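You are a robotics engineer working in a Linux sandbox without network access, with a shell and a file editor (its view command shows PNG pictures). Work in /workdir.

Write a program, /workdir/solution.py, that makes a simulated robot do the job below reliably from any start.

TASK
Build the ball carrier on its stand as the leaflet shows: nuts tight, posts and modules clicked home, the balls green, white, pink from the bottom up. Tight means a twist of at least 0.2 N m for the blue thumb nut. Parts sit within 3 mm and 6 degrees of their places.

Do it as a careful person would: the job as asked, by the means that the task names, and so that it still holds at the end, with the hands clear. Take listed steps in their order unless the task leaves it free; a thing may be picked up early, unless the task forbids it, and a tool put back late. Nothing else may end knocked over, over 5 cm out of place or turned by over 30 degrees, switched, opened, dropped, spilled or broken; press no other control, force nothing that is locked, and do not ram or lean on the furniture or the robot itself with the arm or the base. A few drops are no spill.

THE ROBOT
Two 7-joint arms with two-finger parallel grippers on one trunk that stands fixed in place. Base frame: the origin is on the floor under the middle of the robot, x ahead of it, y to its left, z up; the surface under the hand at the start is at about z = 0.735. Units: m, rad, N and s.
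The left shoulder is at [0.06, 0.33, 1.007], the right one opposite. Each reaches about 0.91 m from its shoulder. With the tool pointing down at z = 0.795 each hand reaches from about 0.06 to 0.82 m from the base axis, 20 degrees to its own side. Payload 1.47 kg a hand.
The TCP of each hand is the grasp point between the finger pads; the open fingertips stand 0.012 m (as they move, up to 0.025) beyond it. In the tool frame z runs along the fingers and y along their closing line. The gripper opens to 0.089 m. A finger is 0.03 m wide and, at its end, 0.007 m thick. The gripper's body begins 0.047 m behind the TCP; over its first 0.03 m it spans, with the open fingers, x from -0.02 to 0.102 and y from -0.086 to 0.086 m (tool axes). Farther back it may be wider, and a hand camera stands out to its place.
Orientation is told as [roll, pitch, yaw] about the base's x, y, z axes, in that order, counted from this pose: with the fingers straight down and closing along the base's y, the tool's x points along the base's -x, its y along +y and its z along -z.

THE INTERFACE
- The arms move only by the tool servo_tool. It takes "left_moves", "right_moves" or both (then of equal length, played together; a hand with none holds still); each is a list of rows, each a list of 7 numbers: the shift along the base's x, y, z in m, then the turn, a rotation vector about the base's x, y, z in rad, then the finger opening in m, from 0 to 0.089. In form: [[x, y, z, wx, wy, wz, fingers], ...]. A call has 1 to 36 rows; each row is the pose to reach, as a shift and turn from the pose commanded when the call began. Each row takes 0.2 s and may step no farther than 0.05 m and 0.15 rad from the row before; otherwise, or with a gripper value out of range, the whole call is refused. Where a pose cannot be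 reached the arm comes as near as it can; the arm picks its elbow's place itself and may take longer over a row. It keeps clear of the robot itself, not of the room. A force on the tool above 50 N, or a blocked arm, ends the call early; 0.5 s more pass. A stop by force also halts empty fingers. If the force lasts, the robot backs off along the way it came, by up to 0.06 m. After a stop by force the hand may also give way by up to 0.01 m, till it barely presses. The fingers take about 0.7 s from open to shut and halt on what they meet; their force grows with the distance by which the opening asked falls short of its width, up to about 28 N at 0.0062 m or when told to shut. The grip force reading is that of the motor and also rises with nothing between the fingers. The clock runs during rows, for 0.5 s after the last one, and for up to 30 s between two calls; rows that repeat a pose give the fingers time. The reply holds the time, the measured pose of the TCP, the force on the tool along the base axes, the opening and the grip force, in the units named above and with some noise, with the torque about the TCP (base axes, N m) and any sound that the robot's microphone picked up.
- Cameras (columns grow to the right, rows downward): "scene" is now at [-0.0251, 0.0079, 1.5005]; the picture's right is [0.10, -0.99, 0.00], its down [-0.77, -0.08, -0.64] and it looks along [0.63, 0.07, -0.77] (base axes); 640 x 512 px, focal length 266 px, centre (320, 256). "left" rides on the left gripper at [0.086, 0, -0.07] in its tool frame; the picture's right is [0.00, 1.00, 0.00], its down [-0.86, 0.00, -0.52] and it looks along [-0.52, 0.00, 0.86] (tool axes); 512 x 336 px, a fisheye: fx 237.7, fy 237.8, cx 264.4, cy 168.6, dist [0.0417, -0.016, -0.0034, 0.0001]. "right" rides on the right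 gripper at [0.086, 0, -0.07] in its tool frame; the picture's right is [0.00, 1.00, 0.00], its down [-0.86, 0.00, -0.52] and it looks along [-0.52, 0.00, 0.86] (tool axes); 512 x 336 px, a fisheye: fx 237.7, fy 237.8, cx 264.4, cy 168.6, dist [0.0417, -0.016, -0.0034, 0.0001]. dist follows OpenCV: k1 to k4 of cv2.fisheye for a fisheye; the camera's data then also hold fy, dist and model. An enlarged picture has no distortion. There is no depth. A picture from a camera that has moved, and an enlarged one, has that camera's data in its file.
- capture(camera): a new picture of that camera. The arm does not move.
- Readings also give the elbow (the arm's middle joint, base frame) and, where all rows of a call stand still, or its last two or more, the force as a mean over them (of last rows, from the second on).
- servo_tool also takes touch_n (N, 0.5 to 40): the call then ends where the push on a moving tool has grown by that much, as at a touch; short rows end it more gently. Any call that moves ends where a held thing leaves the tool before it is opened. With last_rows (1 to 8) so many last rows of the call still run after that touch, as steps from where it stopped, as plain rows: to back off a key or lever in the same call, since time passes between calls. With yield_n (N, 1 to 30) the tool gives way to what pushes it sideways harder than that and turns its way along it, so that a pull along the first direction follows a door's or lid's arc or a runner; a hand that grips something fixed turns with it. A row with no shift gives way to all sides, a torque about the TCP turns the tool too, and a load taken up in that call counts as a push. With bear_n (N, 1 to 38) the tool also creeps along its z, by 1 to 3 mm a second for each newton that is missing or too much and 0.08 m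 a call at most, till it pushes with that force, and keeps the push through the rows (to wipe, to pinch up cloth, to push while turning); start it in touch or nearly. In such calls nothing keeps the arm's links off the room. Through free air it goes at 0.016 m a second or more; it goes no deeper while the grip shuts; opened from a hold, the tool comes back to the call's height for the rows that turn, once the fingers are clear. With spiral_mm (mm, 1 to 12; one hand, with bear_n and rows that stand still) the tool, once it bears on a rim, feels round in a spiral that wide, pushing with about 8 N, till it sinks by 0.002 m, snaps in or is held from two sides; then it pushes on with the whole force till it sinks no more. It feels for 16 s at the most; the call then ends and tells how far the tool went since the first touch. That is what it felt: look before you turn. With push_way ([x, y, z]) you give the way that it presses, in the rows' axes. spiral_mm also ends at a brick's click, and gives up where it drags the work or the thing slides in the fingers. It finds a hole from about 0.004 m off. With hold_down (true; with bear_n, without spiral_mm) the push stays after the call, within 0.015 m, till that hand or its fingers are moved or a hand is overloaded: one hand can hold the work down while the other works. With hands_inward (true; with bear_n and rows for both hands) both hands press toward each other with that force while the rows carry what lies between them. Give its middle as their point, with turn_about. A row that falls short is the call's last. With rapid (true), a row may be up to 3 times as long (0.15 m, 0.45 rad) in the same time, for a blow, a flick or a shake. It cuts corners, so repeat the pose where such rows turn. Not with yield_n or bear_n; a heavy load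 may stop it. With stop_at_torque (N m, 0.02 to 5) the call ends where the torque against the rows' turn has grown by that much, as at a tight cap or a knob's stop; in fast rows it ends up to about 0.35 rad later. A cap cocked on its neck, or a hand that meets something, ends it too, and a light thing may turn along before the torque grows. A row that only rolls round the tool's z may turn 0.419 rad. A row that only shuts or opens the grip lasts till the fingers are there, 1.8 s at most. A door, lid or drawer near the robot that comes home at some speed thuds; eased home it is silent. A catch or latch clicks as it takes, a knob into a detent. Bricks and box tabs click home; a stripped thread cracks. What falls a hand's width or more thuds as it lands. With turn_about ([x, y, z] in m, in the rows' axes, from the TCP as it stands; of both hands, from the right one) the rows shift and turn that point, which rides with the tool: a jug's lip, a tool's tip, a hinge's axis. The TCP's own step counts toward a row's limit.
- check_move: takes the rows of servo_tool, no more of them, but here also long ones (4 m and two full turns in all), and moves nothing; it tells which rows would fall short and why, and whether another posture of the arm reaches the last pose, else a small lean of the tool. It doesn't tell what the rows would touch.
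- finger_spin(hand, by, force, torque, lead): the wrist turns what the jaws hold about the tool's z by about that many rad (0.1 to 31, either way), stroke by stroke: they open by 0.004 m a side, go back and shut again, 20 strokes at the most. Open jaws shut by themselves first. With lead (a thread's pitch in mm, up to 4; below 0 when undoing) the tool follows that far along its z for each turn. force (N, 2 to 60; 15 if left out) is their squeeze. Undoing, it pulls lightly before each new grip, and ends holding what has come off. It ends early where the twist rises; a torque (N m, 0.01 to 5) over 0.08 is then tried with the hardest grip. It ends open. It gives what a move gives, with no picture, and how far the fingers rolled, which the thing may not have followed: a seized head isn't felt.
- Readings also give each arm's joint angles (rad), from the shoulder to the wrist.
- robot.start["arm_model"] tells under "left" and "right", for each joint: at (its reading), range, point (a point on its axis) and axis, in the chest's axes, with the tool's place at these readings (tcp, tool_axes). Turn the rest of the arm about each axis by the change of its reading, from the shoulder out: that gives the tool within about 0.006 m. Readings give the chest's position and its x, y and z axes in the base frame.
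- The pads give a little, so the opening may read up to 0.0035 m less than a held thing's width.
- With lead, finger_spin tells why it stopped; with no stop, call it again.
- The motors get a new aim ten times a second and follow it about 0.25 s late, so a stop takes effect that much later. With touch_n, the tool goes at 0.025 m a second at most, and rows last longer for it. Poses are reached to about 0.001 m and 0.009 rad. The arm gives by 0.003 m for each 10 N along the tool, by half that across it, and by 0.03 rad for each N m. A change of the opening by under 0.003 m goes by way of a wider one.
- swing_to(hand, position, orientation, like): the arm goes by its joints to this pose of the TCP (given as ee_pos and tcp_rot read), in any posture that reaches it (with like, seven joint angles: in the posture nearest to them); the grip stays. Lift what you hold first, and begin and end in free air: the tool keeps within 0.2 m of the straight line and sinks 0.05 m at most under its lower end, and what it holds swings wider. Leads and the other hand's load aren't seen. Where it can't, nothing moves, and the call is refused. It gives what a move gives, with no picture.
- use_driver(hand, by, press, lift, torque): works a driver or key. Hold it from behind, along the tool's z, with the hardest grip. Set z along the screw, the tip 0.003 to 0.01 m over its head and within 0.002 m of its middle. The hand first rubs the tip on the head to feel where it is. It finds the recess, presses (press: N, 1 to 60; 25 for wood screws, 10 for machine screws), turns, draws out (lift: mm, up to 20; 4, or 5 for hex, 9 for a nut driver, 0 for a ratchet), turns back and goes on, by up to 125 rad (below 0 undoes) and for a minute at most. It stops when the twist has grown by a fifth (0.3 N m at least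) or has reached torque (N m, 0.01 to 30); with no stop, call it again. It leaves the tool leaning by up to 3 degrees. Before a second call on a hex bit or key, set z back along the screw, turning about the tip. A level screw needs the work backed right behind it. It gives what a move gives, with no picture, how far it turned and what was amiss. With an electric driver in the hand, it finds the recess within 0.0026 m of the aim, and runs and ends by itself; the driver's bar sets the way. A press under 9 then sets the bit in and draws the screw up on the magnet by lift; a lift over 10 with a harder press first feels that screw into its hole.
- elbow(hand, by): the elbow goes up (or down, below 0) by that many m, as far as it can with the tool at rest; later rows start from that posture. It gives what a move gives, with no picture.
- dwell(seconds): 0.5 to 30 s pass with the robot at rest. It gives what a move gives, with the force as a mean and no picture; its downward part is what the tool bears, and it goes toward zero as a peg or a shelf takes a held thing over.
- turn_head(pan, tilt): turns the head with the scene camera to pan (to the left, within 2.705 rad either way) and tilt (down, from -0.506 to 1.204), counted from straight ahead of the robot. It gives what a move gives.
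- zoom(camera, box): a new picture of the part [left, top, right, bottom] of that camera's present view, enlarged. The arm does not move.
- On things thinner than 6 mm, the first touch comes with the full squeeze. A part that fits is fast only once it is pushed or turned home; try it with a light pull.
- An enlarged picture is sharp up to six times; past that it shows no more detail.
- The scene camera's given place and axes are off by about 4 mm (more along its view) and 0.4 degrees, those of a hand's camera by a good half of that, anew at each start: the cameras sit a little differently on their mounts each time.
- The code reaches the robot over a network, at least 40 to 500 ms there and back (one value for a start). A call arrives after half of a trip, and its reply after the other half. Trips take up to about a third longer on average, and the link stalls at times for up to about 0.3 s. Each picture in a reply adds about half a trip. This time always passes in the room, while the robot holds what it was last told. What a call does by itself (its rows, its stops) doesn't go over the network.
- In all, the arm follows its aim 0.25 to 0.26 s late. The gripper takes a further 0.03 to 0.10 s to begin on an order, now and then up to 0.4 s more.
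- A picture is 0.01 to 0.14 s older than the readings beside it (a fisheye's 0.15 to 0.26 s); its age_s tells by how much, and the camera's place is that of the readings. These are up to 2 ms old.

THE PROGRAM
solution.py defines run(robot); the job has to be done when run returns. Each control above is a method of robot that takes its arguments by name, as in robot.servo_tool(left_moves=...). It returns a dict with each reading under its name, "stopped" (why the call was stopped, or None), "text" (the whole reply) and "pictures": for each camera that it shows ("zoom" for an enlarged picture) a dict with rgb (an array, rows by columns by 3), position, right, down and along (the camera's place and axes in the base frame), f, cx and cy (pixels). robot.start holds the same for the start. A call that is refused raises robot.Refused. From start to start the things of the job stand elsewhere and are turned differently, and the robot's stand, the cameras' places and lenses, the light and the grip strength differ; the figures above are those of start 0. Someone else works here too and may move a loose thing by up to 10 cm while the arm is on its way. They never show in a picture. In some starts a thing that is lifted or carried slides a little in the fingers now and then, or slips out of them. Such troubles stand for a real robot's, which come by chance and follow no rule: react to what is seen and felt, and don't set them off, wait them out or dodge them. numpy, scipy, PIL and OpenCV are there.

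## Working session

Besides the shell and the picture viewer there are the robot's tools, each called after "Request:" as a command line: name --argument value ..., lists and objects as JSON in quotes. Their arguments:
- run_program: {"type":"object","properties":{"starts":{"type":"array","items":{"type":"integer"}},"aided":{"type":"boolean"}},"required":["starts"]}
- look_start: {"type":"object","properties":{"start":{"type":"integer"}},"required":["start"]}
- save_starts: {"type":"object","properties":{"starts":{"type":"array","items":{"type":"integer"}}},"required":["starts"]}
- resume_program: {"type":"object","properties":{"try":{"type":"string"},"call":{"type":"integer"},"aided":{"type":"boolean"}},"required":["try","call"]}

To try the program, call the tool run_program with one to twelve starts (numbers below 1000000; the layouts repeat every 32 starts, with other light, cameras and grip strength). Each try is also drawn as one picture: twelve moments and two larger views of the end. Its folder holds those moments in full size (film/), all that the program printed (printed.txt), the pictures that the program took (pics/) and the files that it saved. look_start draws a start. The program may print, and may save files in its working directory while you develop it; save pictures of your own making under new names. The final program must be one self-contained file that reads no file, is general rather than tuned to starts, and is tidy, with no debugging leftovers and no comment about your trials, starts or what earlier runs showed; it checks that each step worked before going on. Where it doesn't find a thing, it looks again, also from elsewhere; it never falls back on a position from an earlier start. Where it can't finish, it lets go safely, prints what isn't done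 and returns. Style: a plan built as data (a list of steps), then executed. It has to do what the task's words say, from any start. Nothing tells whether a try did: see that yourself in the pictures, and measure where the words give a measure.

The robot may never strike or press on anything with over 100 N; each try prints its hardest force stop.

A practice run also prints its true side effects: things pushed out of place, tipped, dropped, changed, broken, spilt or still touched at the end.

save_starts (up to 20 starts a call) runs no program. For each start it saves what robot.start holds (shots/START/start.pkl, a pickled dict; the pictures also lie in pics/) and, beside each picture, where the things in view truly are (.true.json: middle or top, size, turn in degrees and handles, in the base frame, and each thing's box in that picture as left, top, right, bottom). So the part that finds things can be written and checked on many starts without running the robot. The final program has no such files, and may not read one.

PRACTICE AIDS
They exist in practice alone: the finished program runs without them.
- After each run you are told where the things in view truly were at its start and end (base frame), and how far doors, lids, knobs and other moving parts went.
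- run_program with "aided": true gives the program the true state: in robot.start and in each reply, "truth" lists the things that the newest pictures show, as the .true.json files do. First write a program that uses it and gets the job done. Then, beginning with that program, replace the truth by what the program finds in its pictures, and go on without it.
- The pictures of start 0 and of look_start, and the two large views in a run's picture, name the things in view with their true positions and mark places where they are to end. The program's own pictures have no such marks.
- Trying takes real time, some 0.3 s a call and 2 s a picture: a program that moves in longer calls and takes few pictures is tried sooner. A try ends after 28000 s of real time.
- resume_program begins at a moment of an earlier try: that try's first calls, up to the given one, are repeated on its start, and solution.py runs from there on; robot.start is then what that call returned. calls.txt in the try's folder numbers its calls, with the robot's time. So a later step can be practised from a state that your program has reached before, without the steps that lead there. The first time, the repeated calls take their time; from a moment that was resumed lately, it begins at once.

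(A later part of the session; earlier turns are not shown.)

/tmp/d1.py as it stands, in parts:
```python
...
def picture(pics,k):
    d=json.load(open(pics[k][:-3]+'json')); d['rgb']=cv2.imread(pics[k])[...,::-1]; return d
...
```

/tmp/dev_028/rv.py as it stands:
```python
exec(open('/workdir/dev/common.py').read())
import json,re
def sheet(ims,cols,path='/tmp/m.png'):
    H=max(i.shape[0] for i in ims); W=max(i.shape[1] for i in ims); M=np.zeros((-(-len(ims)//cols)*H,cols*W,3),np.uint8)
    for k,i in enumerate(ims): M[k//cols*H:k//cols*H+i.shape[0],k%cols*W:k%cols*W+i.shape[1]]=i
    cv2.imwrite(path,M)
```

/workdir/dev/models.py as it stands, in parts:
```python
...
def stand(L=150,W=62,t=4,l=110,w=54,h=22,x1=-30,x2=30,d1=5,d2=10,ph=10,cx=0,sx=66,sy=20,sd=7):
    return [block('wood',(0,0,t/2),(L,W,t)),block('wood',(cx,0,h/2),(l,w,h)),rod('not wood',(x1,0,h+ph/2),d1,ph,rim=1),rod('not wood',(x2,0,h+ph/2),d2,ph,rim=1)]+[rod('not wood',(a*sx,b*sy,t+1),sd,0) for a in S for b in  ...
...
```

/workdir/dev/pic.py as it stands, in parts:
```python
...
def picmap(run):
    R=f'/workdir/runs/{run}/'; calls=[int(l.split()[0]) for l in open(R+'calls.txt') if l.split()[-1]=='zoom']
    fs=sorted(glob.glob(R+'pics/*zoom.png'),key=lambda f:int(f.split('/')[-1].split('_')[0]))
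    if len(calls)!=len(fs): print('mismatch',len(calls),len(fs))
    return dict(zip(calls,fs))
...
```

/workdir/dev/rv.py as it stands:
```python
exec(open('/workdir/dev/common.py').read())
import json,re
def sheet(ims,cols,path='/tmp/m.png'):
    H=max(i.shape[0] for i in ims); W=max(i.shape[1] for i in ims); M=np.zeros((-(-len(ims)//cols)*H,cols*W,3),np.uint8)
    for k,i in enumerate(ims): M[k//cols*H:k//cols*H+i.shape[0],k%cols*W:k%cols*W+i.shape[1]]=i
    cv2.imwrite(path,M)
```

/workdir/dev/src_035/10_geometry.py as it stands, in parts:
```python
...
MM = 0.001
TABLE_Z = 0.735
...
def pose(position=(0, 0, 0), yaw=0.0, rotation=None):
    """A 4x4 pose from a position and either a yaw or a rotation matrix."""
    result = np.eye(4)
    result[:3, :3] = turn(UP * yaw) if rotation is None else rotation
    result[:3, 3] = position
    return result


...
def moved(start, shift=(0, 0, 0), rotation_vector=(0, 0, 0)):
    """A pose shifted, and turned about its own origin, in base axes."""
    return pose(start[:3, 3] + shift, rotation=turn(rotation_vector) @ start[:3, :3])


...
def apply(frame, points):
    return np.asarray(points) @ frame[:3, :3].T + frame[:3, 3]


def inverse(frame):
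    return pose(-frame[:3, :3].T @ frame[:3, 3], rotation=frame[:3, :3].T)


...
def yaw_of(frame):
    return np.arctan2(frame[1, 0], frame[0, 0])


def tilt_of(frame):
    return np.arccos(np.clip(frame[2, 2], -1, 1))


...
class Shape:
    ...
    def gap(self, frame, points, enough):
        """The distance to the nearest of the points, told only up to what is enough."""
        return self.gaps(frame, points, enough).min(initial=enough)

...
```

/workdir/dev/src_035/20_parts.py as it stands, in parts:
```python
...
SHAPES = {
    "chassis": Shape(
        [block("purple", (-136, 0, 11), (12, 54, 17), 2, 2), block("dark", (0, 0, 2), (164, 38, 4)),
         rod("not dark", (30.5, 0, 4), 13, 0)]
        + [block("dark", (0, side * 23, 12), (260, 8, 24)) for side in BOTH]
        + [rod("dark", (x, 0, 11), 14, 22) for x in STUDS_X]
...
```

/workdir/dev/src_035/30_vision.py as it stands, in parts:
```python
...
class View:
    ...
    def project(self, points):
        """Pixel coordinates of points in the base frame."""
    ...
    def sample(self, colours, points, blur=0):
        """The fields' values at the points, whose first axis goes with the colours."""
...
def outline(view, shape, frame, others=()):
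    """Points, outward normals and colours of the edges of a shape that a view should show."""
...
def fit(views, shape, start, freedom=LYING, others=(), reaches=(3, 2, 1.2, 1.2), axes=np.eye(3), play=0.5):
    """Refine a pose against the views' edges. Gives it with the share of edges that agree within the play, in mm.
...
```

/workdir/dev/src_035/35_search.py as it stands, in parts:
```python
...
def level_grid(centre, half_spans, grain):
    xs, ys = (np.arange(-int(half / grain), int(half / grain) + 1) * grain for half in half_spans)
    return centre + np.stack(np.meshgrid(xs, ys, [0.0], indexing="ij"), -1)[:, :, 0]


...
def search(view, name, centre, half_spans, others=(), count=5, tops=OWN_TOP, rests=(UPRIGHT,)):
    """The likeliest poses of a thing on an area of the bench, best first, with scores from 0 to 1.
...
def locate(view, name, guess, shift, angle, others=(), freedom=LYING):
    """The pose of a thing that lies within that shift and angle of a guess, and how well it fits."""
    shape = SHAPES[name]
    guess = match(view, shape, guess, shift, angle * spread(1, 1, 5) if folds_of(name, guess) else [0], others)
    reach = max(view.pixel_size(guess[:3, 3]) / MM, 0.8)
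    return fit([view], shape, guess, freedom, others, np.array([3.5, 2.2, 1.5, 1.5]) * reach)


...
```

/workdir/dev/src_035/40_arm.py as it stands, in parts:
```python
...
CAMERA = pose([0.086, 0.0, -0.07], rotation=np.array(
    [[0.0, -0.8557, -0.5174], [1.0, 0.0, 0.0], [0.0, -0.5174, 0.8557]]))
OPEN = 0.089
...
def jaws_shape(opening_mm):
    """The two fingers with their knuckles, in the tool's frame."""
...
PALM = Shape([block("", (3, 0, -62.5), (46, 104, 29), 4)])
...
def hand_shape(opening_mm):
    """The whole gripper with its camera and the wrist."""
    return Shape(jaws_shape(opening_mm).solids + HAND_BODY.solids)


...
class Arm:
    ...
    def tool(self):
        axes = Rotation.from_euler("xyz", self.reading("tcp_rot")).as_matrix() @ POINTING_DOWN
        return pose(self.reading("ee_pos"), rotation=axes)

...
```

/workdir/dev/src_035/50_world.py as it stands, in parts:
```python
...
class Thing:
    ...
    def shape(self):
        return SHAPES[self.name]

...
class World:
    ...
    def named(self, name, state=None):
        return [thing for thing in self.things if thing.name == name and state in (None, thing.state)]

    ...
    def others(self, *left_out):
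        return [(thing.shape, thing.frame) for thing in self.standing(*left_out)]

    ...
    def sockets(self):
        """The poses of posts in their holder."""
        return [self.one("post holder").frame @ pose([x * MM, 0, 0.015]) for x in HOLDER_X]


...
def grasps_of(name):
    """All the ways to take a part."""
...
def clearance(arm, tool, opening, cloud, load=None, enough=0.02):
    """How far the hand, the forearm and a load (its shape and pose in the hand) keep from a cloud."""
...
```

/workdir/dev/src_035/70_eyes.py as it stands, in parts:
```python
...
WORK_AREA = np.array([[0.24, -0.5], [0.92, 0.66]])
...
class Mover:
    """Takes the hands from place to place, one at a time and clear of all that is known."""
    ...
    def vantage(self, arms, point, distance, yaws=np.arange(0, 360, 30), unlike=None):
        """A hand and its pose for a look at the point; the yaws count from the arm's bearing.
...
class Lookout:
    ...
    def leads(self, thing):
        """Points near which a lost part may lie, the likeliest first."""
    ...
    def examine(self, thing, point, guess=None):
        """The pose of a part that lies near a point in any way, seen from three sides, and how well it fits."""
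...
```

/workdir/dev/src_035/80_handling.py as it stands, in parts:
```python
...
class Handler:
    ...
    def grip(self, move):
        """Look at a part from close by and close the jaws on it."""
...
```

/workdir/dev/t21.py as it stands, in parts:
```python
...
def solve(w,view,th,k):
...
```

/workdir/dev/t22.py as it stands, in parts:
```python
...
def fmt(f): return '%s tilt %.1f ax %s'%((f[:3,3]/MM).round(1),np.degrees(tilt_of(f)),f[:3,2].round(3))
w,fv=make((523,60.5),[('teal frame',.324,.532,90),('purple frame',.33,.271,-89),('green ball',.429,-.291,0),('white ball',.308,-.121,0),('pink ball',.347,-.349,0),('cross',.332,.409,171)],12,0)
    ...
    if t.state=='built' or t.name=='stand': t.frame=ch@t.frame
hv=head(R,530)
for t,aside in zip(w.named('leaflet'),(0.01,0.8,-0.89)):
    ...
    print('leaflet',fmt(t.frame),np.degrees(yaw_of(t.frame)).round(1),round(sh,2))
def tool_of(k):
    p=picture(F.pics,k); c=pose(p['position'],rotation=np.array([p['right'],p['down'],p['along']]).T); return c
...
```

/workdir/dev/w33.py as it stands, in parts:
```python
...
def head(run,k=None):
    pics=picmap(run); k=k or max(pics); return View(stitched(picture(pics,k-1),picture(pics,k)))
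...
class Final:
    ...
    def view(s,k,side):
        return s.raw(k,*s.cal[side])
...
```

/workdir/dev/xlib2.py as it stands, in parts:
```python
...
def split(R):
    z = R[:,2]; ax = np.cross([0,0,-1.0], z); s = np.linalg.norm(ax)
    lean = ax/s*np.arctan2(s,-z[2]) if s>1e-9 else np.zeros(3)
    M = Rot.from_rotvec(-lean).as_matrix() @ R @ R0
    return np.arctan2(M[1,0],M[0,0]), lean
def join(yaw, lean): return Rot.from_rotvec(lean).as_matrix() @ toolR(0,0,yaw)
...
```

```bash
cd /workdir && cat > dev/t23.py <<'E'
exec(open('/workdir/dev/t22.py').read().split("if __name__=='__main__':\n    print('place'")[0])
sh=SHAPES['post']
def hv_(k,side='right',wd=14):
    v=F.view(k,side); tool=tool_of(k)@inverse(CAMERA); v.jaws=[(jaws_shape(wd),tool),(PALM,tool)]; return v,tool
for ks in ((454,455),(462,463),(471,472),(479,480),(513,514),(518,519)):
    vs=[hv_(k)[0] for k in ks]; tool=hv_(ks[0])[1]; out=[]
    for lean in (30,40,50,60,70,80):
        g=[g for g in grasps_of('post') if g.kind[0]==2 and abs(g.kind[3])==lean and g.kind[4]==0 and g.kind[5]==9]
        g=min(g,key=lambda g:tilt_of(hv_(454)[1]@inverse(g.tool)))
        f0=tool@inverse(g.tool); f0=moved(f0,-tool[:3,2]*0.008)
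        f,s=fit(vs,sh,f0,(0.02,0.5*MM,0.02,0.02,0.02,0.02),w.others(),(8,6,4,3,2,1.2,1.2),tool[:3,:3])
        r=inverse(tool)@f
        out.append('%.0f/%.2f(%.0f,%.0f)'%(np.degrees(np.arctan2(r[0,2],-r[2,2])),s,r[0,3]/MM,r[2,3]/MM))
    print(ks,'tool lean %.1f'%np.degrees(np.arcsin(tool[2,0])),' '.join(out))
E
python dev/t23.py; cat > dev/t24.py <<'E'
exec(open('/workdir/dev/w33.py').read())
for R in sorted(x.split('/')[-1] for x in glob.glob('/workdir/runs/03[45]_*')):
    pics=picmap(R); hv=head(R,sorted(pics)[1]); st=search(hv,'stand',WORK_AREA.mean(0),np.ptp(WORK_AREA,axis=0)/2)[0][0]; out=[]
    for aside in (0.01,0.8,-0.89):
        g=pose(st[:3,3]+[0.145,aside,0]); f=locate(hv,'leaflet',g,0.09,0.15)[0]; f,s=locate(hv,'leaflet',f,0.02,0.04)
        out.append('%s y%.0f s%.2f'%(((f-st)[:2,3]/MM).round(),np.degrees(yaw_of(f)),s))
    print(R,(st[:2,3]/MM).round(),'  '.join(out))
E
python dev/t24.py; cat src/30_vision.py
```

```text
right calibrated 0.98
left calibrated 0.84
leaflet [613.3 125.3 735. ] tilt 0.0 ax [-0. -0.  1.] -11.2 0.49
leaflet [663.5 868.1 735. ] tilt 0.0 ax [ 0. -0.  1.] 0.4 0.6
leaflet [ 734.2 -803.4  735. ] tilt 0.0 ax [ 0. -0.  1.] 0.9 0.0
(454, 455) tool lean -51.9 -30/0.30(46,21) -40/0.39(45,27) -51/0.35(48,20) -61/0.42(51,17) -71/0.38(51,16) -80/0.37(52,13)
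(462, 463) tool lean -51.9 -31/0.27(44,27) -40/0.47(42,33) -51/0.48(46,26) -62/0.52(47,27) -68/0.54(50,24) -80/0.33(50,21)
(471, 472) tool lean -65.9 -31/0.51(36,46) -40/0.65(38,45) -50/0.75(39,45) -60/0.41(50,20) -70/0.43(42,42) -80/0.33(51,15)
(479, 480) tool lean -65.7 -30/0.42(37,43) -41/0.58(39,42) -51/0.61(41,40) -61/0.32(52,15) -69/0.57(44,37) -80/0.35(59,11)
(513, 514) tool lean -65.7 -30/0.26(35,49) -40/0.65(37,45) -50/0.66(39,45) -60/0.46(48,23) -69/0.45(48,20) -79/0.35(56,20)
(518, 519) tool lean -1.9 -31/0.65(37,47) -41/0.77(38,45) -49/0.83(40,44) -58/0.85(41,42) -69/0.66(43,39) -79/0.49(43,36)
034_start52 [623.  17.] [163.  -8.] y0 s0.69  [150. 810.] y-0 s0.75  [ 235. -871.] y-5 s0.00
035_start158 [683.   4.] [153.  -2.] y-0 s0.75  [150. 799.] y-0 s0.80  [ 511. -910.] y94 s0.21
035_start160 [630. 119.] [139.  42.] y-4 s0.75  [160. 815.] y-1 s0.69  [ 106. -898.] y-0 s0.41
035_start161 [625. 210.] [164.  83.] y0 s0.82  [151. 803.] y-0 s0.62  [ 108. -886.] y-0 s0.56
035_start162 [567. 110.] [131. -16.] y2 s0.85  [150. 802.] y-0 s0.64  [ 110. -890.] y0 s0.41
035_start163 [522.  63.] [152. -66.] y-3 s0.49  [141. 799.] y0 s0.62  [ 176. -866.] y1 s0.00
035_start164 [624. 160.] [162.   9.] y1 s0.56  [145. 799.] y0 s0.65  [ 119. -896.] y0 s0.49
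035_start165 [516.   8.] [145.  23.] y-1 s0.78  [145. 806.] y0 s0.65  [ 145. -890.] y0 s0.00
035_start166 [673.  66.] [149.   4.] y1 s0.73  [143. 808.] y0 s0.76  [ 115. -895.] y-2 s0.48
035_start167 [521.  53.] [149.  23.] y-2 s0.81  [146. 800.] y0 s0.61  [ 209. -883.] y-2 s0.00
035_start168 [525. 225.] [160. -22.] y-0 s0.68  [154. 819.] y-0 s0.38  [ 110. -901.] y-0 s0.47
035_start169 [571. 116.] [150.   2.] y2 s0.70  [151. 809.] y-0 s0.62  [ 108. -890.] y-1 s0.40
035_start170 [626. 161.] [143. -23.] y3 s0.81  [147. 797.] y-0 s0.66  [ 115. -895.] y0 s0.49
# ------------------------------------------------------------------ vision

# Warmth (log red/blue) and greenness of each colour, counted from the bench top's own,
# and the range of its brightness as a multiple of the bench top's.
COLOURS = {
    "yellow": (1.30, 0.42, 0.3, 9), "orange": (1.35, 0.02, 0.3, 9), "red": (1.10, -0.40, 0.2, 9),
    "purple": (0.30, -0.43, 0.1, 0.85), "pink": (0.41, -0.31, 0.55, 9),
    "green": (0.25, 0.44, 0.2, 9), "teal": (-0.28, 0.28, 0.15, 9), "blue": (-0.60, -0.03, 0.15, 9),
    "wood": (0.70, 0.06, 0.3, 9), "brass": (0.62, 0.13, 0.3, 9), "cream": (0.26, 0.025, 0.55, 9),
    "white": (0.18, 0.0, 0.6, 9), "pale": (0.19, 0.06, 0.5, 9), "grey": (0.12, 0.05, 0.5, 9),
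}
GREEN_WEIGHT = 1.5
OWN_TOP, ALL_TOPS = ("bench",), ("bench", "wood")       # the colours of this bench, and of the next one too


class View:
    """A picture, with its camera's pose (right, down, along) corrected for the mount's error."""

    def __init__(self, picture, mount=None, bench=None):
        self.picture = picture
        axes = np.column_stack([picture["right"], picture["down"], picture["along"]])
        self.given = squared(pose(picture["position"], rotation=axes))
        self.remount(np.eye(4) if mount is None else mount)
        self.rgb = cv2.GaussianBlur(picture["rgb"].astype(np.float32), (0, 0), 0.7) + 8
        self.bench = self.bench_colour() if bench is None else bench
        self.fields, self.masks = {}, {}
        self.jaws = []

    def remount(self, mount):
        self.frame = self.given @ mount
        self.eye = self.frame[:3, 3]

    def bench_colour(self):
        """The colour of the bench top, which is the bluish part of a wide picture."""
        pixels = self.rgb[::4, ::4].reshape(-1, 3)
        pixels = pixels[pixels.mean(1) > 0.55 * np.percentile(pixels.mean(1), 80)]
        blueness = pixels[:, 2] / pixels[:, 0]
        low, high = np.percentile(blueness, [72, 92])
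        return np.median(pixels[(blueness >= low) & (blueness <= high)], axis=0)

    def project(self, points):
        """Pixel coordinates of points in the base frame."""
        picture = self.picture
        local = (points - self.eye) @ self.frame[:3, :3]
        scale = 1 / np.maximum(local[..., 2], 1e-6)
        if picture.get("model") == "fisheye":
            off = np.maximum(length(local[..., :2]), 1e-9)
            angle = np.arctan2(off, local[..., 2])
            scale = angle * np.polyval([*picture["dist"][::-1], 1], angle ** 2) / off
        focal = [picture["f"], picture.get("fy", picture["f"])]
        return local[..., :2] * scale[..., None] * focal + [picture["cx"], picture["cy"]]

    def shows(self, points, border=2):
        pixels = self.project(points)
        size = np.array(self.rgb.shape[1::-1])
        return np.all((pixels > border) & (pixels < size - border), axis=-1)

    def covered(self, points, others):
        """Which of the points, all at one height, fall on other things that are not far below them."""
        mask = np.zeros(self.rgb.shape[:2], np.uint8)
        for shape, frame in others:
            for solid in shape.solids:
                skin = apply(frame, solid_skin(solid, max(solid.half) / 3))
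                if not solid.bore and skin[:, 2].max() > points[..., 2].min() - 0.012 and self.shows(skin).any():
                    cv2.fillConvexPoly(mask, cv2.convexHull(self.project(skin).astype(np.int32)), 1)
        return cv2.remap(mask, self.project(points).astype(np.float32), None, cv2.INTER_NEAREST) > 0

    def bench_mask(self, tops):
        """A mask of the bench tops of these colours, with all that lies on them."""
        coloured = sum(self.field(colour, 3) for colour in tops) > 0.7
        _, labels, stats, _ = cv2.connectedComponentsWithStats(coloured.astype(np.uint8))
        large = 1 + np.flatnonzero(stats[1:, cv2.CC_STAT_AREA] > 0.03 * labels.size)
        mask = np.zeros(labels.shape, np.uint8)
        if len(large):
            cv2.fillConvexPoly(mask, cv2.convexHull(cv2.findNonZero(np.isin(labels, large).astype(np.uint8))), 1)
        return cv2.dilate(mask, np.ones((9, 9)))

    def over_bench(self, points, tops=OWN_TOP):
        if tops not in self.masks:
            self.masks[tops] = self.bench_mask(tops)
        return cv2.remap(self.masks[tops], self.project(points).astype(np.float32), None, cv2.INTER_NEAREST) > 0

    def pixel_size(self, point):
        return length(point - self.eye) / self.picture["f"]

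    def field(self, colour, blur=0):
        """How much each pixel looks like the colour, from 0 to 1."""
        if (colour, blur) not in self.fields:
            self.fields[colour, blur] = (cv2.GaussianBlur(self.field(colour), (0, 0), blur) if blur
                                         else likeness(self.rgb / self.bench, colour))
        return self.fields[colour, blur]

    def sample(self, colours, points, blur=0):
        """The fields' values at the points, whose first axis goes with the colours."""
        pixels = (self.project(points) - 0.5).astype(np.float32).reshape(len(points), -1, 2)
        values = np.zeros(pixels.shape[:2], np.float32)
        for colour in set(colours):
            rows = colours == colour
            values[rows] = cv2.remap(self.field(colour, blur), pixels[rows], None,
                                     cv2.INTER_LINEAR, borderMode=cv2.BORDER_REPLICATE)
        return values.reshape(points.shape[:-1])


def likeness(relative, colour):
    if colour.startswith("not "):
        return 1 - likeness(relative, colour[4:])
    bright = relative.mean(-1)
    if colour == "shade":
        return -np.log(bright).astype(np.float32)
    if colour == "chrome":
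        grain = np.abs(np.log(bright) - cv2.GaussianBlur(np.log(bright), (0, 0), 3))
        return np.clip(cv2.GaussianBlur(grain, (0, 0), 2) / 0.06, 0, 1).astype(np.float32) * likeness(relative, "not red")
    red, green, blue = np.moveaxis(np.log(relative), -1, 0)
    warm, greenish = red - blue, GREEN_WEIGHT * (green - (red + blue) / 2)
    if colour == "bench":
        return ((np.hypot(warm, greenish) < 0.11) & (bright > 0.5)).astype(np.float32)
    if colour == "dark":
        return (np.clip((0.85 - bright) / 0.55, 0, 1)
                * np.clip((0.55 - np.hypot(warm, greenish)) / 0.2, 0, 1)).astype(np.float32)
    a, b, darkest, brightest = COLOURS[colour]
    b *= GREEN_WEIGHT
    strength = np.hypot(a, b)
    along = (warm * a + greenish * b) / strength
    aside = (warm * b - greenish * a) / (0.3 * np.maximum(along, strength) + 0.03)
    result = np.clip(along / strength, 0, 1) * np.exp(-aside ** 4)
    result *= np.clip((1.45 * strength + 0.15 - along) / 0.1, 0, 1)
    result *= np.clip((bright - darkest) / 0.1, 0, 1) * np.clip((brightest - bright) / 0.2, 0, 1)
    return result.astype(np.float32)


def outline(view, shape, frame, others=()):
    """Points, outward normals and colours of the edges of a shape that a view should show."""
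    cores, tangents, first, second, rounding, colours, marks = shape.edges
    cores = apply(frame, cores)
    tangents, first, second = (v @ frame[:3, :3].T for v in (tangents, first, second))
    rays = unit(cores - view.eye)
    normals = unit(np.cross(tangents, rays))
    normals *= np.sign(dot(normals, np.where(marks[:, None], second, first + second)))[:, None]
    across = rays - tangents * dot(rays, tangents)[:, None]
    normals = unit(normals - across * (rounding / length(cores - view.eye) / np.maximum(dot(across, across), 0.09))[:, None])
    points = cores + rounding[:, None] * normals
    keep = np.where(marks, dot(first, rays) < -0.2, dot(first, rays) * dot(second, rays) < 0)
    keep &= (colours != "shade") | (dot(first, rays) < -0.6) & (view.pixel_size(frame[:3, 3]) < 0.5 * MM)
    keep &= view.shows(points, 5)
    points, normals, rays, colours, marks = (v[keep] for v in (points, normals, rays, colours, marks))
    beside = points + np.where(marks[:, None], -1.5 * rays, 0.8 * normals) * MM
    keep = shape.struck(frame, beside, -rays) < 0
    behind = shape.struck(frame, beside, rays)
    backdrop = np.where(behind < 0, "", shape.solid_colours[behind])
    keep &= marks | np.where(np.char.startswith(colours, "not "), np.char.add("not ", backdrop) == colours, backdrop != colours)
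    for other, other_frame in [*others, *view.jaws]:
        keep[keep] = other.struck(other_frame, (beside - 2 * MM * rays)[keep], -rays[keep]) < 0
    return points[keep], normals[keep], colours[keep]


def edge_offsets(view, points, normals, colours, reach):
    """How far along each normal the colour ends in the picture, and how clearly."""
    step = max(0.7 * view.pixel_size(points.mean(0)), 0.1 * MM)
    count = int(reach / step) + 2
    gap = max(2, int(round(0.35 * MM / step)))
    offsets = np.arange(-count - gap, count + gap + 1) * step
    values = view.sample(colours, points[:, None] + offsets[:, None] * normals[:, None])
    drops = sum(values[:, gap - k:-gap - k] - np.roll(values, -k, 1)[:, gap:-gap]
                for k in range(1, gap + 1)) / gap
    offsets = offsets[gap:-gap]
    best = np.argmax(drops * (1 - 0.4 * (offsets / offsets[-1]) ** 2), axis=1)
    inner = np.clip(best, 1, len(offsets) - 2)
    before, peak, after = (drops[np.arange(len(points)), inner + k] for k in (-1, 0, 1))
    shift = np.clip((before - after) / np.minimum(2 * (before - 2 * peak + after), -1e-6), -1, 1)
    return offsets[inner] + shift * step, np.clip((peak - 0.06) / 0.12, 0, 1) * (best == inner)


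def robust_step(jacobian, offsets, weights, scale, spread_of, away):
    """Least squares that ignores outliers, with each unknown held to its prior by spread_of."""
    prior = np.diag((0.3 * MM / np.asarray(spread_of)) ** 2)
    step = np.zeros(len(prior))
    for widen in (3, 2, 1.4, 1, 1):
        trust = weights * np.clip(1 - ((offsets - jacobian @ step) / (scale * widen)) ** 2, 0, 1) ** 2
        step = np.linalg.solve(jacobian.T @ (trust[:, None] * jacobian) + prior,
                               jacobian.T @ (trust * offsets) - prior @ away)
    return step


LYING = (1, 1, 1e-5, 1e-5, 1e-5, 1)      # how freely a fit may shift and turn a thing


def fit(views, shape, start, freedom=LYING, others=(), reaches=(3, 2, 1.2, 1.2), axes=np.eye(3), play=0.5):
    """Refine a pose against the views' edges. Gives it with the share of edges that agree within the play, in mm.

    freedom holds the spread allowed along and about the given axes.
    """
    frame, away = start, np.zeros(6)
    for reach in reaches:
        rows, offsets, weights, tolerance = [], [], [], play * MM
        for view in views:
            points, normals, colours = outline(view, shape, frame, others)
            if len(points):
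                found, clear = edge_offsets(view, points, normals, colours, reach * MM)
                rows.append(np.hstack([normals @ axes, np.cross(points - frame[:3, 3], normals) @ axes]))
                offsets.append(found)
                weights.append(clear)
                tolerance = max(tolerance, view.pixel_size(frame[:3, 3]))
        if sum(map(len, rows)) < 12:
            return start, 0.0
        rows, offsets, weights = map(np.concatenate, (rows, offsets, weights))
        step = robust_step(rows, offsets, weights, max(reach * MM / 2, tolerance), freedom, away)
        frame, away = moved(frame, axes @ step[:3], axes @ step[3:]), away + step
    return frame, float(np.mean(weights * (np.abs(offsets - rows @ step) < tolerance)))


def contrast(view, shape, frame, shifts, others, grain):
    """For each shift of a shape, how well its edges part its colours from the rest, from 0 to 1."""
    points, normals, colours = outline(view, shape, frame, others)
    few = np.flatnonzero(colours != "shade")[::len(points) // 160 + 1]
    if len(few) < 12:
        return np.zeros(len(shifts))
    blur = round(0.6 * grain / view.pixel_size(frame[:3, 3]) * 2) / 2
    points, normals, colours = points[few, None] + shifts, normals[few, None], colours[few]
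    drops = view.sample(colours, points - grain * normals, blur) - view.sample(colours, points + grain * normals, blur)
    return np.clip(drops, -0.2, 0.5).mean(0) * 2


def match(view, shape, guess, shift, yaws=(0.0,), others=()):
    """The best pose among level shifts and yaws round a guess."""
    grain = max(shift / 9, 1.3 * view.pixel_size(guess[:3, 3]))
    line = np.arange(-np.ceil(shift / grain), np.ceil(shift / grain) + 1) * grain
    shifts = np.stack(np.meshgrid(line, line, [0.0]), -1).reshape(-1, 3)
    frames = [turned(guess, shape.middle, UP * yaw) for yaw in yaws]
    scores = np.array([contrast(view, shape, frame, shifts, others, grain) for frame in frames])
    row, column = np.unravel_index(scores.argmax(), scores.shape)
    return moved(frames[row], shifts[column]) if scores.max() > 0 else guess


def calibrate(views, shape, start, others=()):
    """The error of a camera's mount, from views of one level thing from several sides."""
    mount, frame, away = np.eye(4), start, np.zeros(9)
    spread_of = [1, 1, 1] + [5 * MM] * 3 + [0.01] * 3
    own = [fit([view], shape, match(view, shape, start, 9 * MM, np.radians([-2, 0, 2]), others),
               (1, 1, 3 * MM, 1e-5, 1e-5, 1), others)[0] for view in views]
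    for stage in range(5):
        rows, offsets, weights = [], [], []
        for view, own_frame in zip(views, own):
            seen_at = own_frame if stage == 0 else frame
            points, normals, colours = outline(view, shape, seen_at, others)
            found, clear = edge_offsets(view, points, normals, colours, 1.2 * MM)
            modelled = apply(frame @ inverse(seen_at), points)
            axes = view.frame[:3, :3]
            rows.append(np.hstack([normals[:, :2], np.cross(points - frame[:3, 3], normals)[:, 2:],
                                   -normals @ axes, -np.cross(points - view.eye, normals) @ axes]))
            offsets.append(found + dot(points - modelled, normals))
            weights.append(clear)
        rows, offsets, weights = map(np.concatenate, (rows, offsets, weights))
        step = robust_step(rows, offsets, weights, (6 if stage == 0 else 0.6) * MM, spread_of, away)
        frame, away = moved(frame, [*step[:2], 0], UP * step[2]), away + step
        mount = mount @ pose(step[3:6], rotation=turn(step[6:]))
        for view in views:
            view.remount(mount)
    return mount, frame, float(np.mean(weights * (np.abs(offsets - rows @ step) < 0.5 * MM)))
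```

```bash
cd /workdir && sed -i 's/^hv=head(R,530)/hv=head(R,sorted(F.pics)[1])/; s/^def tool_of/hv=head(R,530)\ndef tool_of/' dev/t22.py && cat > dev/t25.py <<'E'
exec(open('/workdir/dev/t22.py').read().split("if __name__=='__main__':\n    print('place'")[0])
class L(Lookout):
    def __init__(s,ks,side): s.world=w; s.view=hv; s.q=list(zip(ks,side)); s.mover=type('M',(),{'arms':arms})
    def peek(s,*a,**k):
        k,side=s.q.pop(0); v=F.view(k,{'l':'left','r':'right'}[side]); tool=tool_of(k)@inverse(CAMERA); v.jaws=[(jaws_shape(89),tool),(PALM,tool)]; return v
def centre(ks):
    A=np.zeros((3,3)); b=np.zeros(3)
    for k in ks:
        c=tool_of(k); d=(c@inverse(CAMERA))[:3,:3]@[-0.375,0,0.927]; P=np.eye(3)-np.outer(d,d); A+=P; b+=P@c[:3,3]
    return np.linalg.solve(A,b)
w.things.append(Thing('post',w.sockets()[0]))
th=Thing('post',pose([.5,-.05,.85]),'lost'); w.things.append(th)
if __name__=='__main__':
  res={}
  for ks,side in (((413,416,421),'rrl'),((423,426,428),'lll'),((433,435,438),'rrr'),((440,443,446),'rrr'),((533,535,538),'lll'),((551,554,557),'lll')):
    p=centre(ks); f,s=L(ks,side).examine(th,p); res[ks[0]]=f; print(ks,(p/MM).round(),f is not None and fmt(f),round(s,2),f is not None and round(min(t.shape.gap(t.frame,apply(f,th.shape.skin),0.05) for t in w.named('leaflet'))/MM,1),flush=True)
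  pickle.dump(res,open('/tmp/res163.pkl','wb'))
E
python dev/t25.py; cat dev/revstat.py
```

```text
right calibrated 0.98
left calibrated 0.84
leaflet [673.8  -2.6 735. ] tilt 0.0 ax [-0. -0.  1.] -3.1 0.49
leaflet [663.4 862.  735. ] tilt 0.0 ax [ 0. -0.  1.] 0.4 0.62
leaflet [ 711.9 -804.3  735. ] tilt 0.0 ax [0. 0. 1.] 1.8 0.0
(413, 416, 421) [455.  13. 753.] [401.5  31.  743.8] tilt 63.0 ax [ 0.8  -0.39  0.46] 0.85 50.0
(423, 426, 428) [469.  -2. 784.] [402.2  31.5 747.7] tilt 62.5 ax [ 0.79 -0.4   0.46] 0.67 50.0
(433, 435, 438) [ 745. -257.  745.] [ 894.9 -184.3  761.8] tilt 96.2 ax [ 0.03 -0.99 -0.11] 0.41 28.0
(440, 443, 446) [ 896. -266.  755.] [ 846.8 -240.7  742.8] tilt 90.0 ax [-1.    0.07  0.  ] 0.47 10.2
(533, 535, 538) [713. 268. 751.] [644.  132.6 742.8] tilt 90.0 ax [0.29 0.96 0.  ] 0.4 12.7
(551, 554, 557) [760. 258. 754.] [913.9 382.3 739.8] tilt 45.6 ax [-0.43 -0.57  0.7 ] 0.27 50.0
import sys,re,glob,numpy as np,collections
exec(open('/workdir/dev/rv.py').read())
D=collections.defaultdict(list)
for R in sorted(glob.glob(f'/workdir/runs/{sys.argv[1]}_start*')):
    tools={}
    for l in open(R+'/arms.txt'):
        m=re.match(r'(\d+) \w+ ([lr]) (\[.*?\]) (\[.*?\]) q.* w (\S+)',l)
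        if m: tools[int(m.group(1))]=pose(eval(m.group(3)),rotation=Rotation.from_euler('xyz',eval(m.group(4))).as_matrix()@POINTING_DOWN)
    first=False
    for l in open(R+'/log.txt'):
        w=l.split()
        if w[2]=='MOVE': name,side,lean=re.search(r'MOVE (.*) (left|right) (\S+)',l).groups(); first=True
        if w[2]=='review' and first:
            first=False; n=int(w[0]); T=tools[max(k for k in tools if k<n)]
            F=[fr(s) for s in re.findall(r'\[([^]]*)\]',l)]
            c=apply(inverse(F[0]),T[:3,3]+T[:3,2]*0.012)
            d=(apply(F[1],c)-apply(F[0],c))@T[:3,:3]/MM
            if lean=='0': D[name].append((R.split('start')[1]+side[0],d[0],d[1]))
for k,v in D.items():
    a=np.array([x[1:] for x in v]); print(k,len(v),'median',np.round(np.median(a,0),2),'sd',np.round(a.std(0),2))
    if k in('nut','post'): print('   ',' '.join('%s(%.1f,%.1f)'%x for x in v))
```

```bash
cd /workdir && cat > dev/t26.py <<'E'
exec(open('/workdir/dev/t25.py').read().split("if __name__=='__main__':\n  res")[0])
g=level_grid(np.array([0.9,0,TABLE_Z]),(0.3,0.8),0.005); b=hv.sample(np.full(len(g),'bench'),g,1)
print('back edge',[(round(g[0,j,1],2),round(g[np.flatnonzero(b[:,j]>0.5).max(initial=0),j,0],3)) for j in range(90,300,15)])
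M=Mover.__new__(Mover); M.world=w; M.arms=arms
for a in arms: a.parked=True
for k in (530,548,567,575):
    l=L([],[]); l.view=head(R,k); l.before=head(R,410); pts=list(islice(l.leads(th),3))
    for p in pts:
        a,t=M.vantage(arms,p,0.16+0.7*th.shape.radius,unlike=[])
        print(k,(p/MM).round(),a and (a.side,fmt(t),'hand x max',round(apply(t,hand_shape(89).skin)[:,0].max(),3)))
E
python dev/t26.py | tail -n +6
```

```text
back edge [(np.float64(-0.35), np.float64(0.895)), (np.float64(-0.28), np.float64(0.895)), (np.float64(-0.2), np.float64(0.895)), (np.float64(-0.12), np.float64(0.83)), (np.float64(-0.05), np.float64(0.6)), (np.float64(0.02), np.float64(0.6)), (np.float64(0.1), np.float64(0.605)), (np.float64(0.18), np.float64(1.1)), (np.float64(0.25), np.float64(0.635)), (np.float64(0.32), np.float64(0.915)), (np.float64(0.4), np.float64(0.885)), (np.float64(0.48), np.float64(0.885)), (np.float64(0.55), np.float64(0.885)), (np.float64(0.62), np.float64(0.885))]
530 [705. 268. 750.] ('left', '[705.5 269.5 888.3] tilt 180.0 ax [ 0.  0. -1.]', 'hand x max', np.float64(0.792))
530 [1008. -223.  750.] ('right', '[ 889.9 -310.7  888.7] tilt 140.0 ax [ 0.52  0.38 -0.77]', 'hand x max', np.float64(0.936))
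530 [ 822. -182.  885.] ('right', '[ 773.8 -191.4 1014.4] tilt 160.0 ax [ 0.34  0.07 -0.94]', 'hand x max', np.float64(0.852))
548 [747. 265. 750.] ('left', '[746.7 266.6 888.3] tilt 180.0 ax [ 0.  0. -1.]', 'hand x max', np.float64(0.833))
548 [1008. -223.  750.] ('right', '[ 889.9 -310.7  888.7] tilt 140.0 ax [ 0.52  0.38 -0.77]', 'hand x max', np.float64(0.936))
548 [ 822. -182.  885.] ('right', '[ 773.9 -191.4 1014.4] tilt 160.0 ax [ 0.34  0.07 -0.94]', 'hand x max', np.float64(0.852))
567 [1008. -256.  750.] ('right', '[ 887.  -339.   888.7] tilt 140.0 ax [ 0.53  0.36 -0.77]', 'hand x max', np.float64(0.933))
567 [ 822. -209.  885.] ('right', '[ 790.6 -290.3  992.1] tilt 140.0 ax [ 0.23  0.6  -0.77]', 'hand x max', np.float64(0.864))
567 [776. 230. 750.] ('left', '[727.5 236.3 879.4] tilt 160.0 ax [ 0.34 -0.05 -0.94]', 'hand x max', np.float64(0.805))
575 [1008. -256.  750.] ('right', '[ 887.  -339.   888.7] tilt 140.0 ax [ 0.53  0.36 -0.77]', 'hand x max', np.float64(0.933))
575 [ 822. -209.  885.] ('right', '[ 790.6 -290.3  992.1] tilt 140.0 ax [ 0.23  0.6  -0.77]', 'hand x max', np.float64(0.864))
575 [776. 230. 750.] ('left', '[727.5 236.3 879.4] tilt 160.0 ax [ 0.34 -0.05 -0.94]', 'hand x max', np.float64(0.805))
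```

```bash
cd /workdir && cat > dev/t27.py <<'E'
exec(open('/workdir/dev/t25.py').read().split("if __name__=='__main__':\n  res")[0])
def draw(v,things):
    im=np.ascontiguousarray(v.picture['rgb'][...,::-1]).astype(np.uint8)
    for t in things:
        p=outline(v,t.shape,t.frame)[0]
        for x,y in v.project(p): cv2.circle(im,(int(x),int(y)),1,(0,0,255),-1)
    return im
lf=w.named('leaflet')
ims=[draw(head(R,k),lf)[:300,380:880] for k in (sorted(F.pics)[1],410,530)]
ims+=[cv2.resize(draw(F.view(k,s),lf),(500,450)) for k,s in ((433,'right'),(435,'right'),(438,'right'))]
cv2.imwrite('/tmp/m.png',np.vstack([np.hstack(ims[:3]),np.hstack(ims[3:])]))
for k in (428,433,435,438,440,443,446):
    t=tool_of(k)@inverse(CAMERA); a=arms[k!=428]; print(k,fmt(t),'clear',round(clearance(a,t,OPEN,lf[0].skin,enough=0.1)/MM),'xmax',round(apply(t,hand_shape(89).skin)[:,0].max(),3))
E
python dev/t27.py | tail -n +6; sed -n 95,256p src/10_geometry.py
```

```text
428 [503.  -31.6 913.8] tilt 160.0 ax [-0.26  0.22 -0.94] clear 100 xmax 0.622
433 [ 695.8 -263.6  872.8] tilt 160.0 ax [ 0.34  0.04 -0.94] clear 24 xmax 0.773
435 [ 726.6 -298.4  875.9] tilt 160.1 ax [ 0.14  0.31 -0.94] clear 62 xmax 0.803
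438 [ 662.3 -219.4  925.4] tilt 160.1 ax [ 0.31 -0.14 -0.94] clear 60 xmax 0.704
440 [ 820.7 -317.3  860.4] tilt 139.8 ax [ 0.53  0.36 -0.76] clear 40 xmax 0.866
443 [ 825.  -315.3  862. ] tilt 140.1 ax [ 0.53  0.36 -0.77] clear 38 xmax 0.871
446 [ 822.5 -317.2  859.7] tilt 140.2 ax [ 0.53  0.36 -0.77] clear 39 xmax 0.868


# ------------------------------------------------------------------ shapes

AXES = {"z": np.eye(3), "-z": turn([np.pi, 0, 0]), "y": turn([-np.pi / 2, 0, 0]), "x": turn([0, np.pi / 2, 0])}


@dataclass
class Solid:
    """A block with rounded corners and rims. Rods, rings and balls are special cases.

    One without thickness is a mark: a patch of colour on a face. One without a
    colour hides things and is in the way, but its outline is not looked for.
    """
    colour: str
    frame: np.ndarray
    half: np.ndarray
    corner: float = 0.0
    rim: float = 0.0
    bore: float = 0.0


def block(colour, centre, size, corner=0.0, rim=0.0, degrees=(0, 0, 0)):
    """A block, turned by a rotation vector in degrees; all other measures are in mm."""
    return Solid(colour, pose(np.multiply(centre, MM), rotation=turn(np.radians(degrees))),
                 np.multiply(size, MM / 2), corner * MM, rim * MM)


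def rod(colour, centre, diameter, height, axis="z", rim=0.0, bore=0.0):
    """A cylinder or ring; all measures are in mm."""
    return Solid(colour, pose(np.multiply(centre, MM), rotation=AXES[axis]),
                 np.multiply([diameter, diameter, height], MM / 2),
                 diameter * MM / 2, rim * MM, bore * MM / 2)


def contour(half_x, half_y, corner, pitch):
    """Points and outward normals round a rounded rectangle."""
    points, normals = [], []
    inner = np.array([half_x - corner, half_y - corner, 0.0])
    for quarter in range(4):
        out, ahead = turn(UP * quarter * np.pi / 2).T[:2]
        side = abs(inner @ ahead)
        for t in spread(2 * side, pitch):
            points.append(out * (abs(inner @ out) + corner) + ahead * side * t)
            normals.append(out)
        for t in spread(corner * np.pi / 2, pitch, 3 * (corner > 2 * MM)):
            normal = turn(UP * (t + 1) * np.pi / 4) @ out
            points.append(inner * np.sign(np.round(out + ahead)) + normal * corner)
            normals.append(normal)
    return np.reshape(points, (-1, 3)), np.reshape(normals, (-1, 3))


def spread(span, pitch, least=0):
    """Evenly spaced values in (-1, 1), one for each pitch of the span."""
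    count = max(least, int(span / pitch + 0.47))
    return (2 * np.arange(count) + 1) / max(count, 1) - 1


def solid_edges(solid, pitch):
    """Samples on a solid's edges: core point, tangent, both faces' normals, rounding."""
    a, b, h = solid.half
    rims = [(*contour(a, b, solid.corner, pitch), solid.rim)]
    if solid.bore:
        points, normals = contour(solid.bore, solid.bore, solid.bore, pitch)
        rims.append((points, -normals, 0.0))
    edges = []
    for points, normals, rounding in rims:
        for side in (1, -1) if h else (1,):
            for point, normal in zip(points, normals):
                core = point - rounding * normal + UP * side * (h - rounding)
                edges.append((core, np.cross(UP, normal), UP * side, normal, rounding))
    for sx, sy in ((1, 1), (1, -1), (-1, 1), (-1, -1)):
        for t in spread(2 * (h - solid.rim), pitch):
            core = [sx * (a - solid.corner), sy * (b - solid.corner), t * (h - solid.rim)]
            edges.append((core, UP, [sx, 0, 0], [0, sy, 0], solid.corner))
    axes = solid.frame[:3, :3]
    return [(apply(solid.frame, core), axes @ tangent, axes @ first, axes @ second,
             rounding, solid.colour, h == 0) for core, tangent, first, second, rounding in edges]


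def solid_skin(solid, pitch):
    """Points all over a solid's outside."""
    lines = [np.linspace(-half, half, int(2 * half / pitch) + 2) for half in solid.half]
    points = np.stack(np.meshgrid(*lines), -1).reshape(-1, 3)
    points = points[np.any(np.abs(points) >= solid.half, 1)]
    for rounding, axes in ((solid.corner, [1, 1, 0]), (solid.rim, [1, 1, 1])):
        core = np.where(axes, np.clip(points, rounding - solid.half, solid.half - rounding), points)
        points = core + unit(points - core) * np.minimum(length(points - core), rounding)[:, None]
    return apply(solid.frame, points[length(points[:, :2]) >= solid.bore])


class Shape:
    """A rigid thing made of solids: gives distances to it, and samples of its edges and skin."""

    def __init__(self, solids, pitch=2.5):
        self.pitch = pitch * MM
        self.solids = [s for s in solids if s.half[2] > 0]
        self.frames = np.array([inverse(s.frame) for s in self.solids])
        self.halves = np.array([s.half for s in self.solids])
        self.corners, self.rims, self.bores = np.array(
            [(s.corner, s.rim, s.bore) for s in self.solids]).T
        self.solid_colours = np.array([s.colour for s in self.solids])
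        boxes = np.array([apply(s.frame, list(product((-1, 1), repeat=3)) * s.half) for s in self.solids])
        self.lows, self.highs, self.hull = boxes.min(1), boxes.max(1), boxes.reshape(-1, 3)
        self.low, self.high = self.hull.min(0), self.hull.max(0)
        self.middle = (self.low + self.high) / 2
        self.radius = length(self.hull - self.middle).max()
        edges = [e for s in solids if s.colour for e in solid_edges(s, self.pitch)]
        self.edges = [np.array(column) for column in zip(*edges)]

    @cached_property
    def skin(self):
        return np.vstack([solid_skin(solid, max(self.pitch, 4 * MM)) for solid in self.solids])

    def distances(self, points):
        """Signed distance from each point (shape frame) to each solid."""
        local = np.tensordot(points, self.frames[:, :3, :3], (-1, -1)) + self.frames[:, :3, 3]
        x = np.abs(local[..., 0]) - self.halves[:, 0] + self.corners
        y = np.abs(local[..., 1]) - self.halves[:, 1] + self.corners
        flat = quadrant_distance(x, y) - self.corners
        if self.bores.any():
            inside = self.bores - np.hypot(local[..., 0], local[..., 1])
            flat = np.where(self.bores > 0, np.maximum(flat, inside), flat)
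        z = np.abs(local[..., 2]) - self.halves[:, 2]
        return quadrant_distance(flat + self.rims, z + self.rims) - self.rims

    def gaps(self, frame, points, enough):
        """The distances to those of the points that may be nearer than what is enough."""
        hull = apply(frame, self.hull)
        close = apply(inverse(frame), points[within(points, hull.min(0) - enough, hull.max(0) + enough)])
        close = close[within(close, self.low - enough, self.high + enough)]
        close = close[within(close[:, None], self.lows - enough, self.highs + enough).any(1)]
        return self.distances(close).min(1)

    def gap(self, frame, points, enough):
        """The distance to the nearest of the points, told only up to what is enough."""
        return self.gaps(frame, points, enough).min(initial=enough)

    def struck(self, frame, starts, directions):
        """For each ray the index of the solid that it meets first, or -1."""
        starts = apply(inverse(frame), starts)
        directions = directions @ frame[:3, :3]
        nearest = dot(self.middle - starts, directions)
        miss = length(starts + nearest[:, None] * directions - self.middle)
        along = np.maximum(nearest - self.radius, 0.0)
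        result = np.full(len(starts), -1)
        live = np.flatnonzero((miss < self.radius) & (nearest > -self.radius))
        while len(live):
            gaps = self.distances(starts[live] + along[live, None] * directions[live])
            gap = gaps.min(1)
            result[live[gap < 0]] = gaps.argmin(1)[gap < 0]
            along[live] += np.maximum(gap, 2 * MM)
            live = live[(gap >= 0) & (along[live] < nearest[live] + self.radius)]
        return result


def within(points, low, high):
    return reduce(np.logical_and, ((points[..., k] > low[..., k]) & (points[..., k] < high[..., k]) for k in range(3)))


def quadrant_distance(x, y):
    return np.hypot(np.maximum(x, 0), np.maximum(y, 0)) + np.minimum(np.maximum(x, y), 0)
```

View /tmp/m.png

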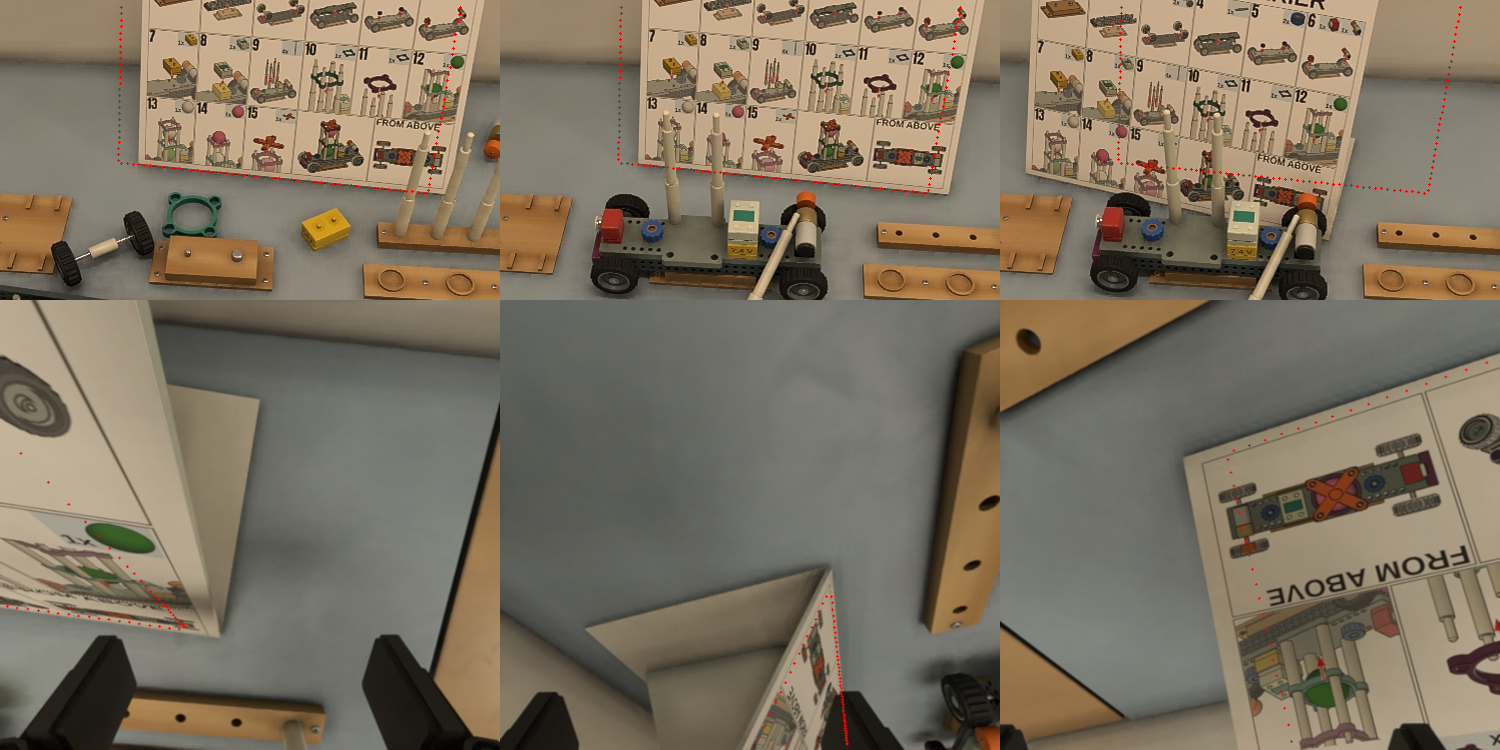

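```bash
cd /workdir
awk '{printf "%s:%d:%s ", $1,$2,substr($4,1,2)} END{print ""}' <(sed -n '215,330p' runs/035_start158/calls.txt); grep -n finger_spin runs/035_start158/calls.txt | tail -1
```

```text
215:634:fi 216:635:se 217:637:se 218:639:se 219:642:sw 220:642:zo 221:642:zo 222:645:sw 223:648:se 224:648:zo 225:650:se 226:652:se 227:653:se 228:660:se 229:660:zo 230:660:zo 231:662:se 232:663:se 233:665:se 234:670:se 235:671:se 236:673:se 237:673:zo 238:714:fi 239:715:se 240:764:fi 241:765:se 242:829:fi 243:830:se 244:832:se 245:834:se 246:838:sw 247:838:zo 248:839:zo 249:844:sw 250:848:se 251:848:zo 252:850:se 253:852:se 254:853:se 255:860:se 256:860:zo 257:861:se 258:863:se 259:866:se 260:867:se 261:869:se 262:872:se 263:875:sw 264:875:zo 265:875:zo 266:879:sw 267:881:se 268:881:zo 269:883:se 270:886:se 271:887:se 272:895:se 273:897:se 274:897:zo 275:897:zo 276:899:se 277:900:se 278:902:se 279:904:se 280:905:se 281:905:zo 282:905:zo 283:907:se 284:908:se 285:910:se 286:920:se 287:921:se 288:923:se 289:925:se 290:929:sw 291:930:zo 292:930:zo 293:961:se 294:964:sw 295:966:se 296:971:se 297:973:se 298:975:se 299:978:se 300:982:sw 301:982:zo 302:982:zo 303:986:sw 304:988:se 305:988:zo 306:989:se 307:989:zo 308:990:se 309:990:zo 310:1009:se 311:1009:zo 312:1014:se 313:1014:zo 314:1019:se 315:1020:zo 316:1052:se 317:1054:se 318:1058:se 319:1060:se 320:1061:se 321:1063:se 322:1066:se 323:1068:sw 324:1068:zo 325:1069:zo 326:1073:sw 327:1076:se 328:1076:zo 329:1077:se 330:1077:zo 
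242:242 829.6 s finger_spin
```

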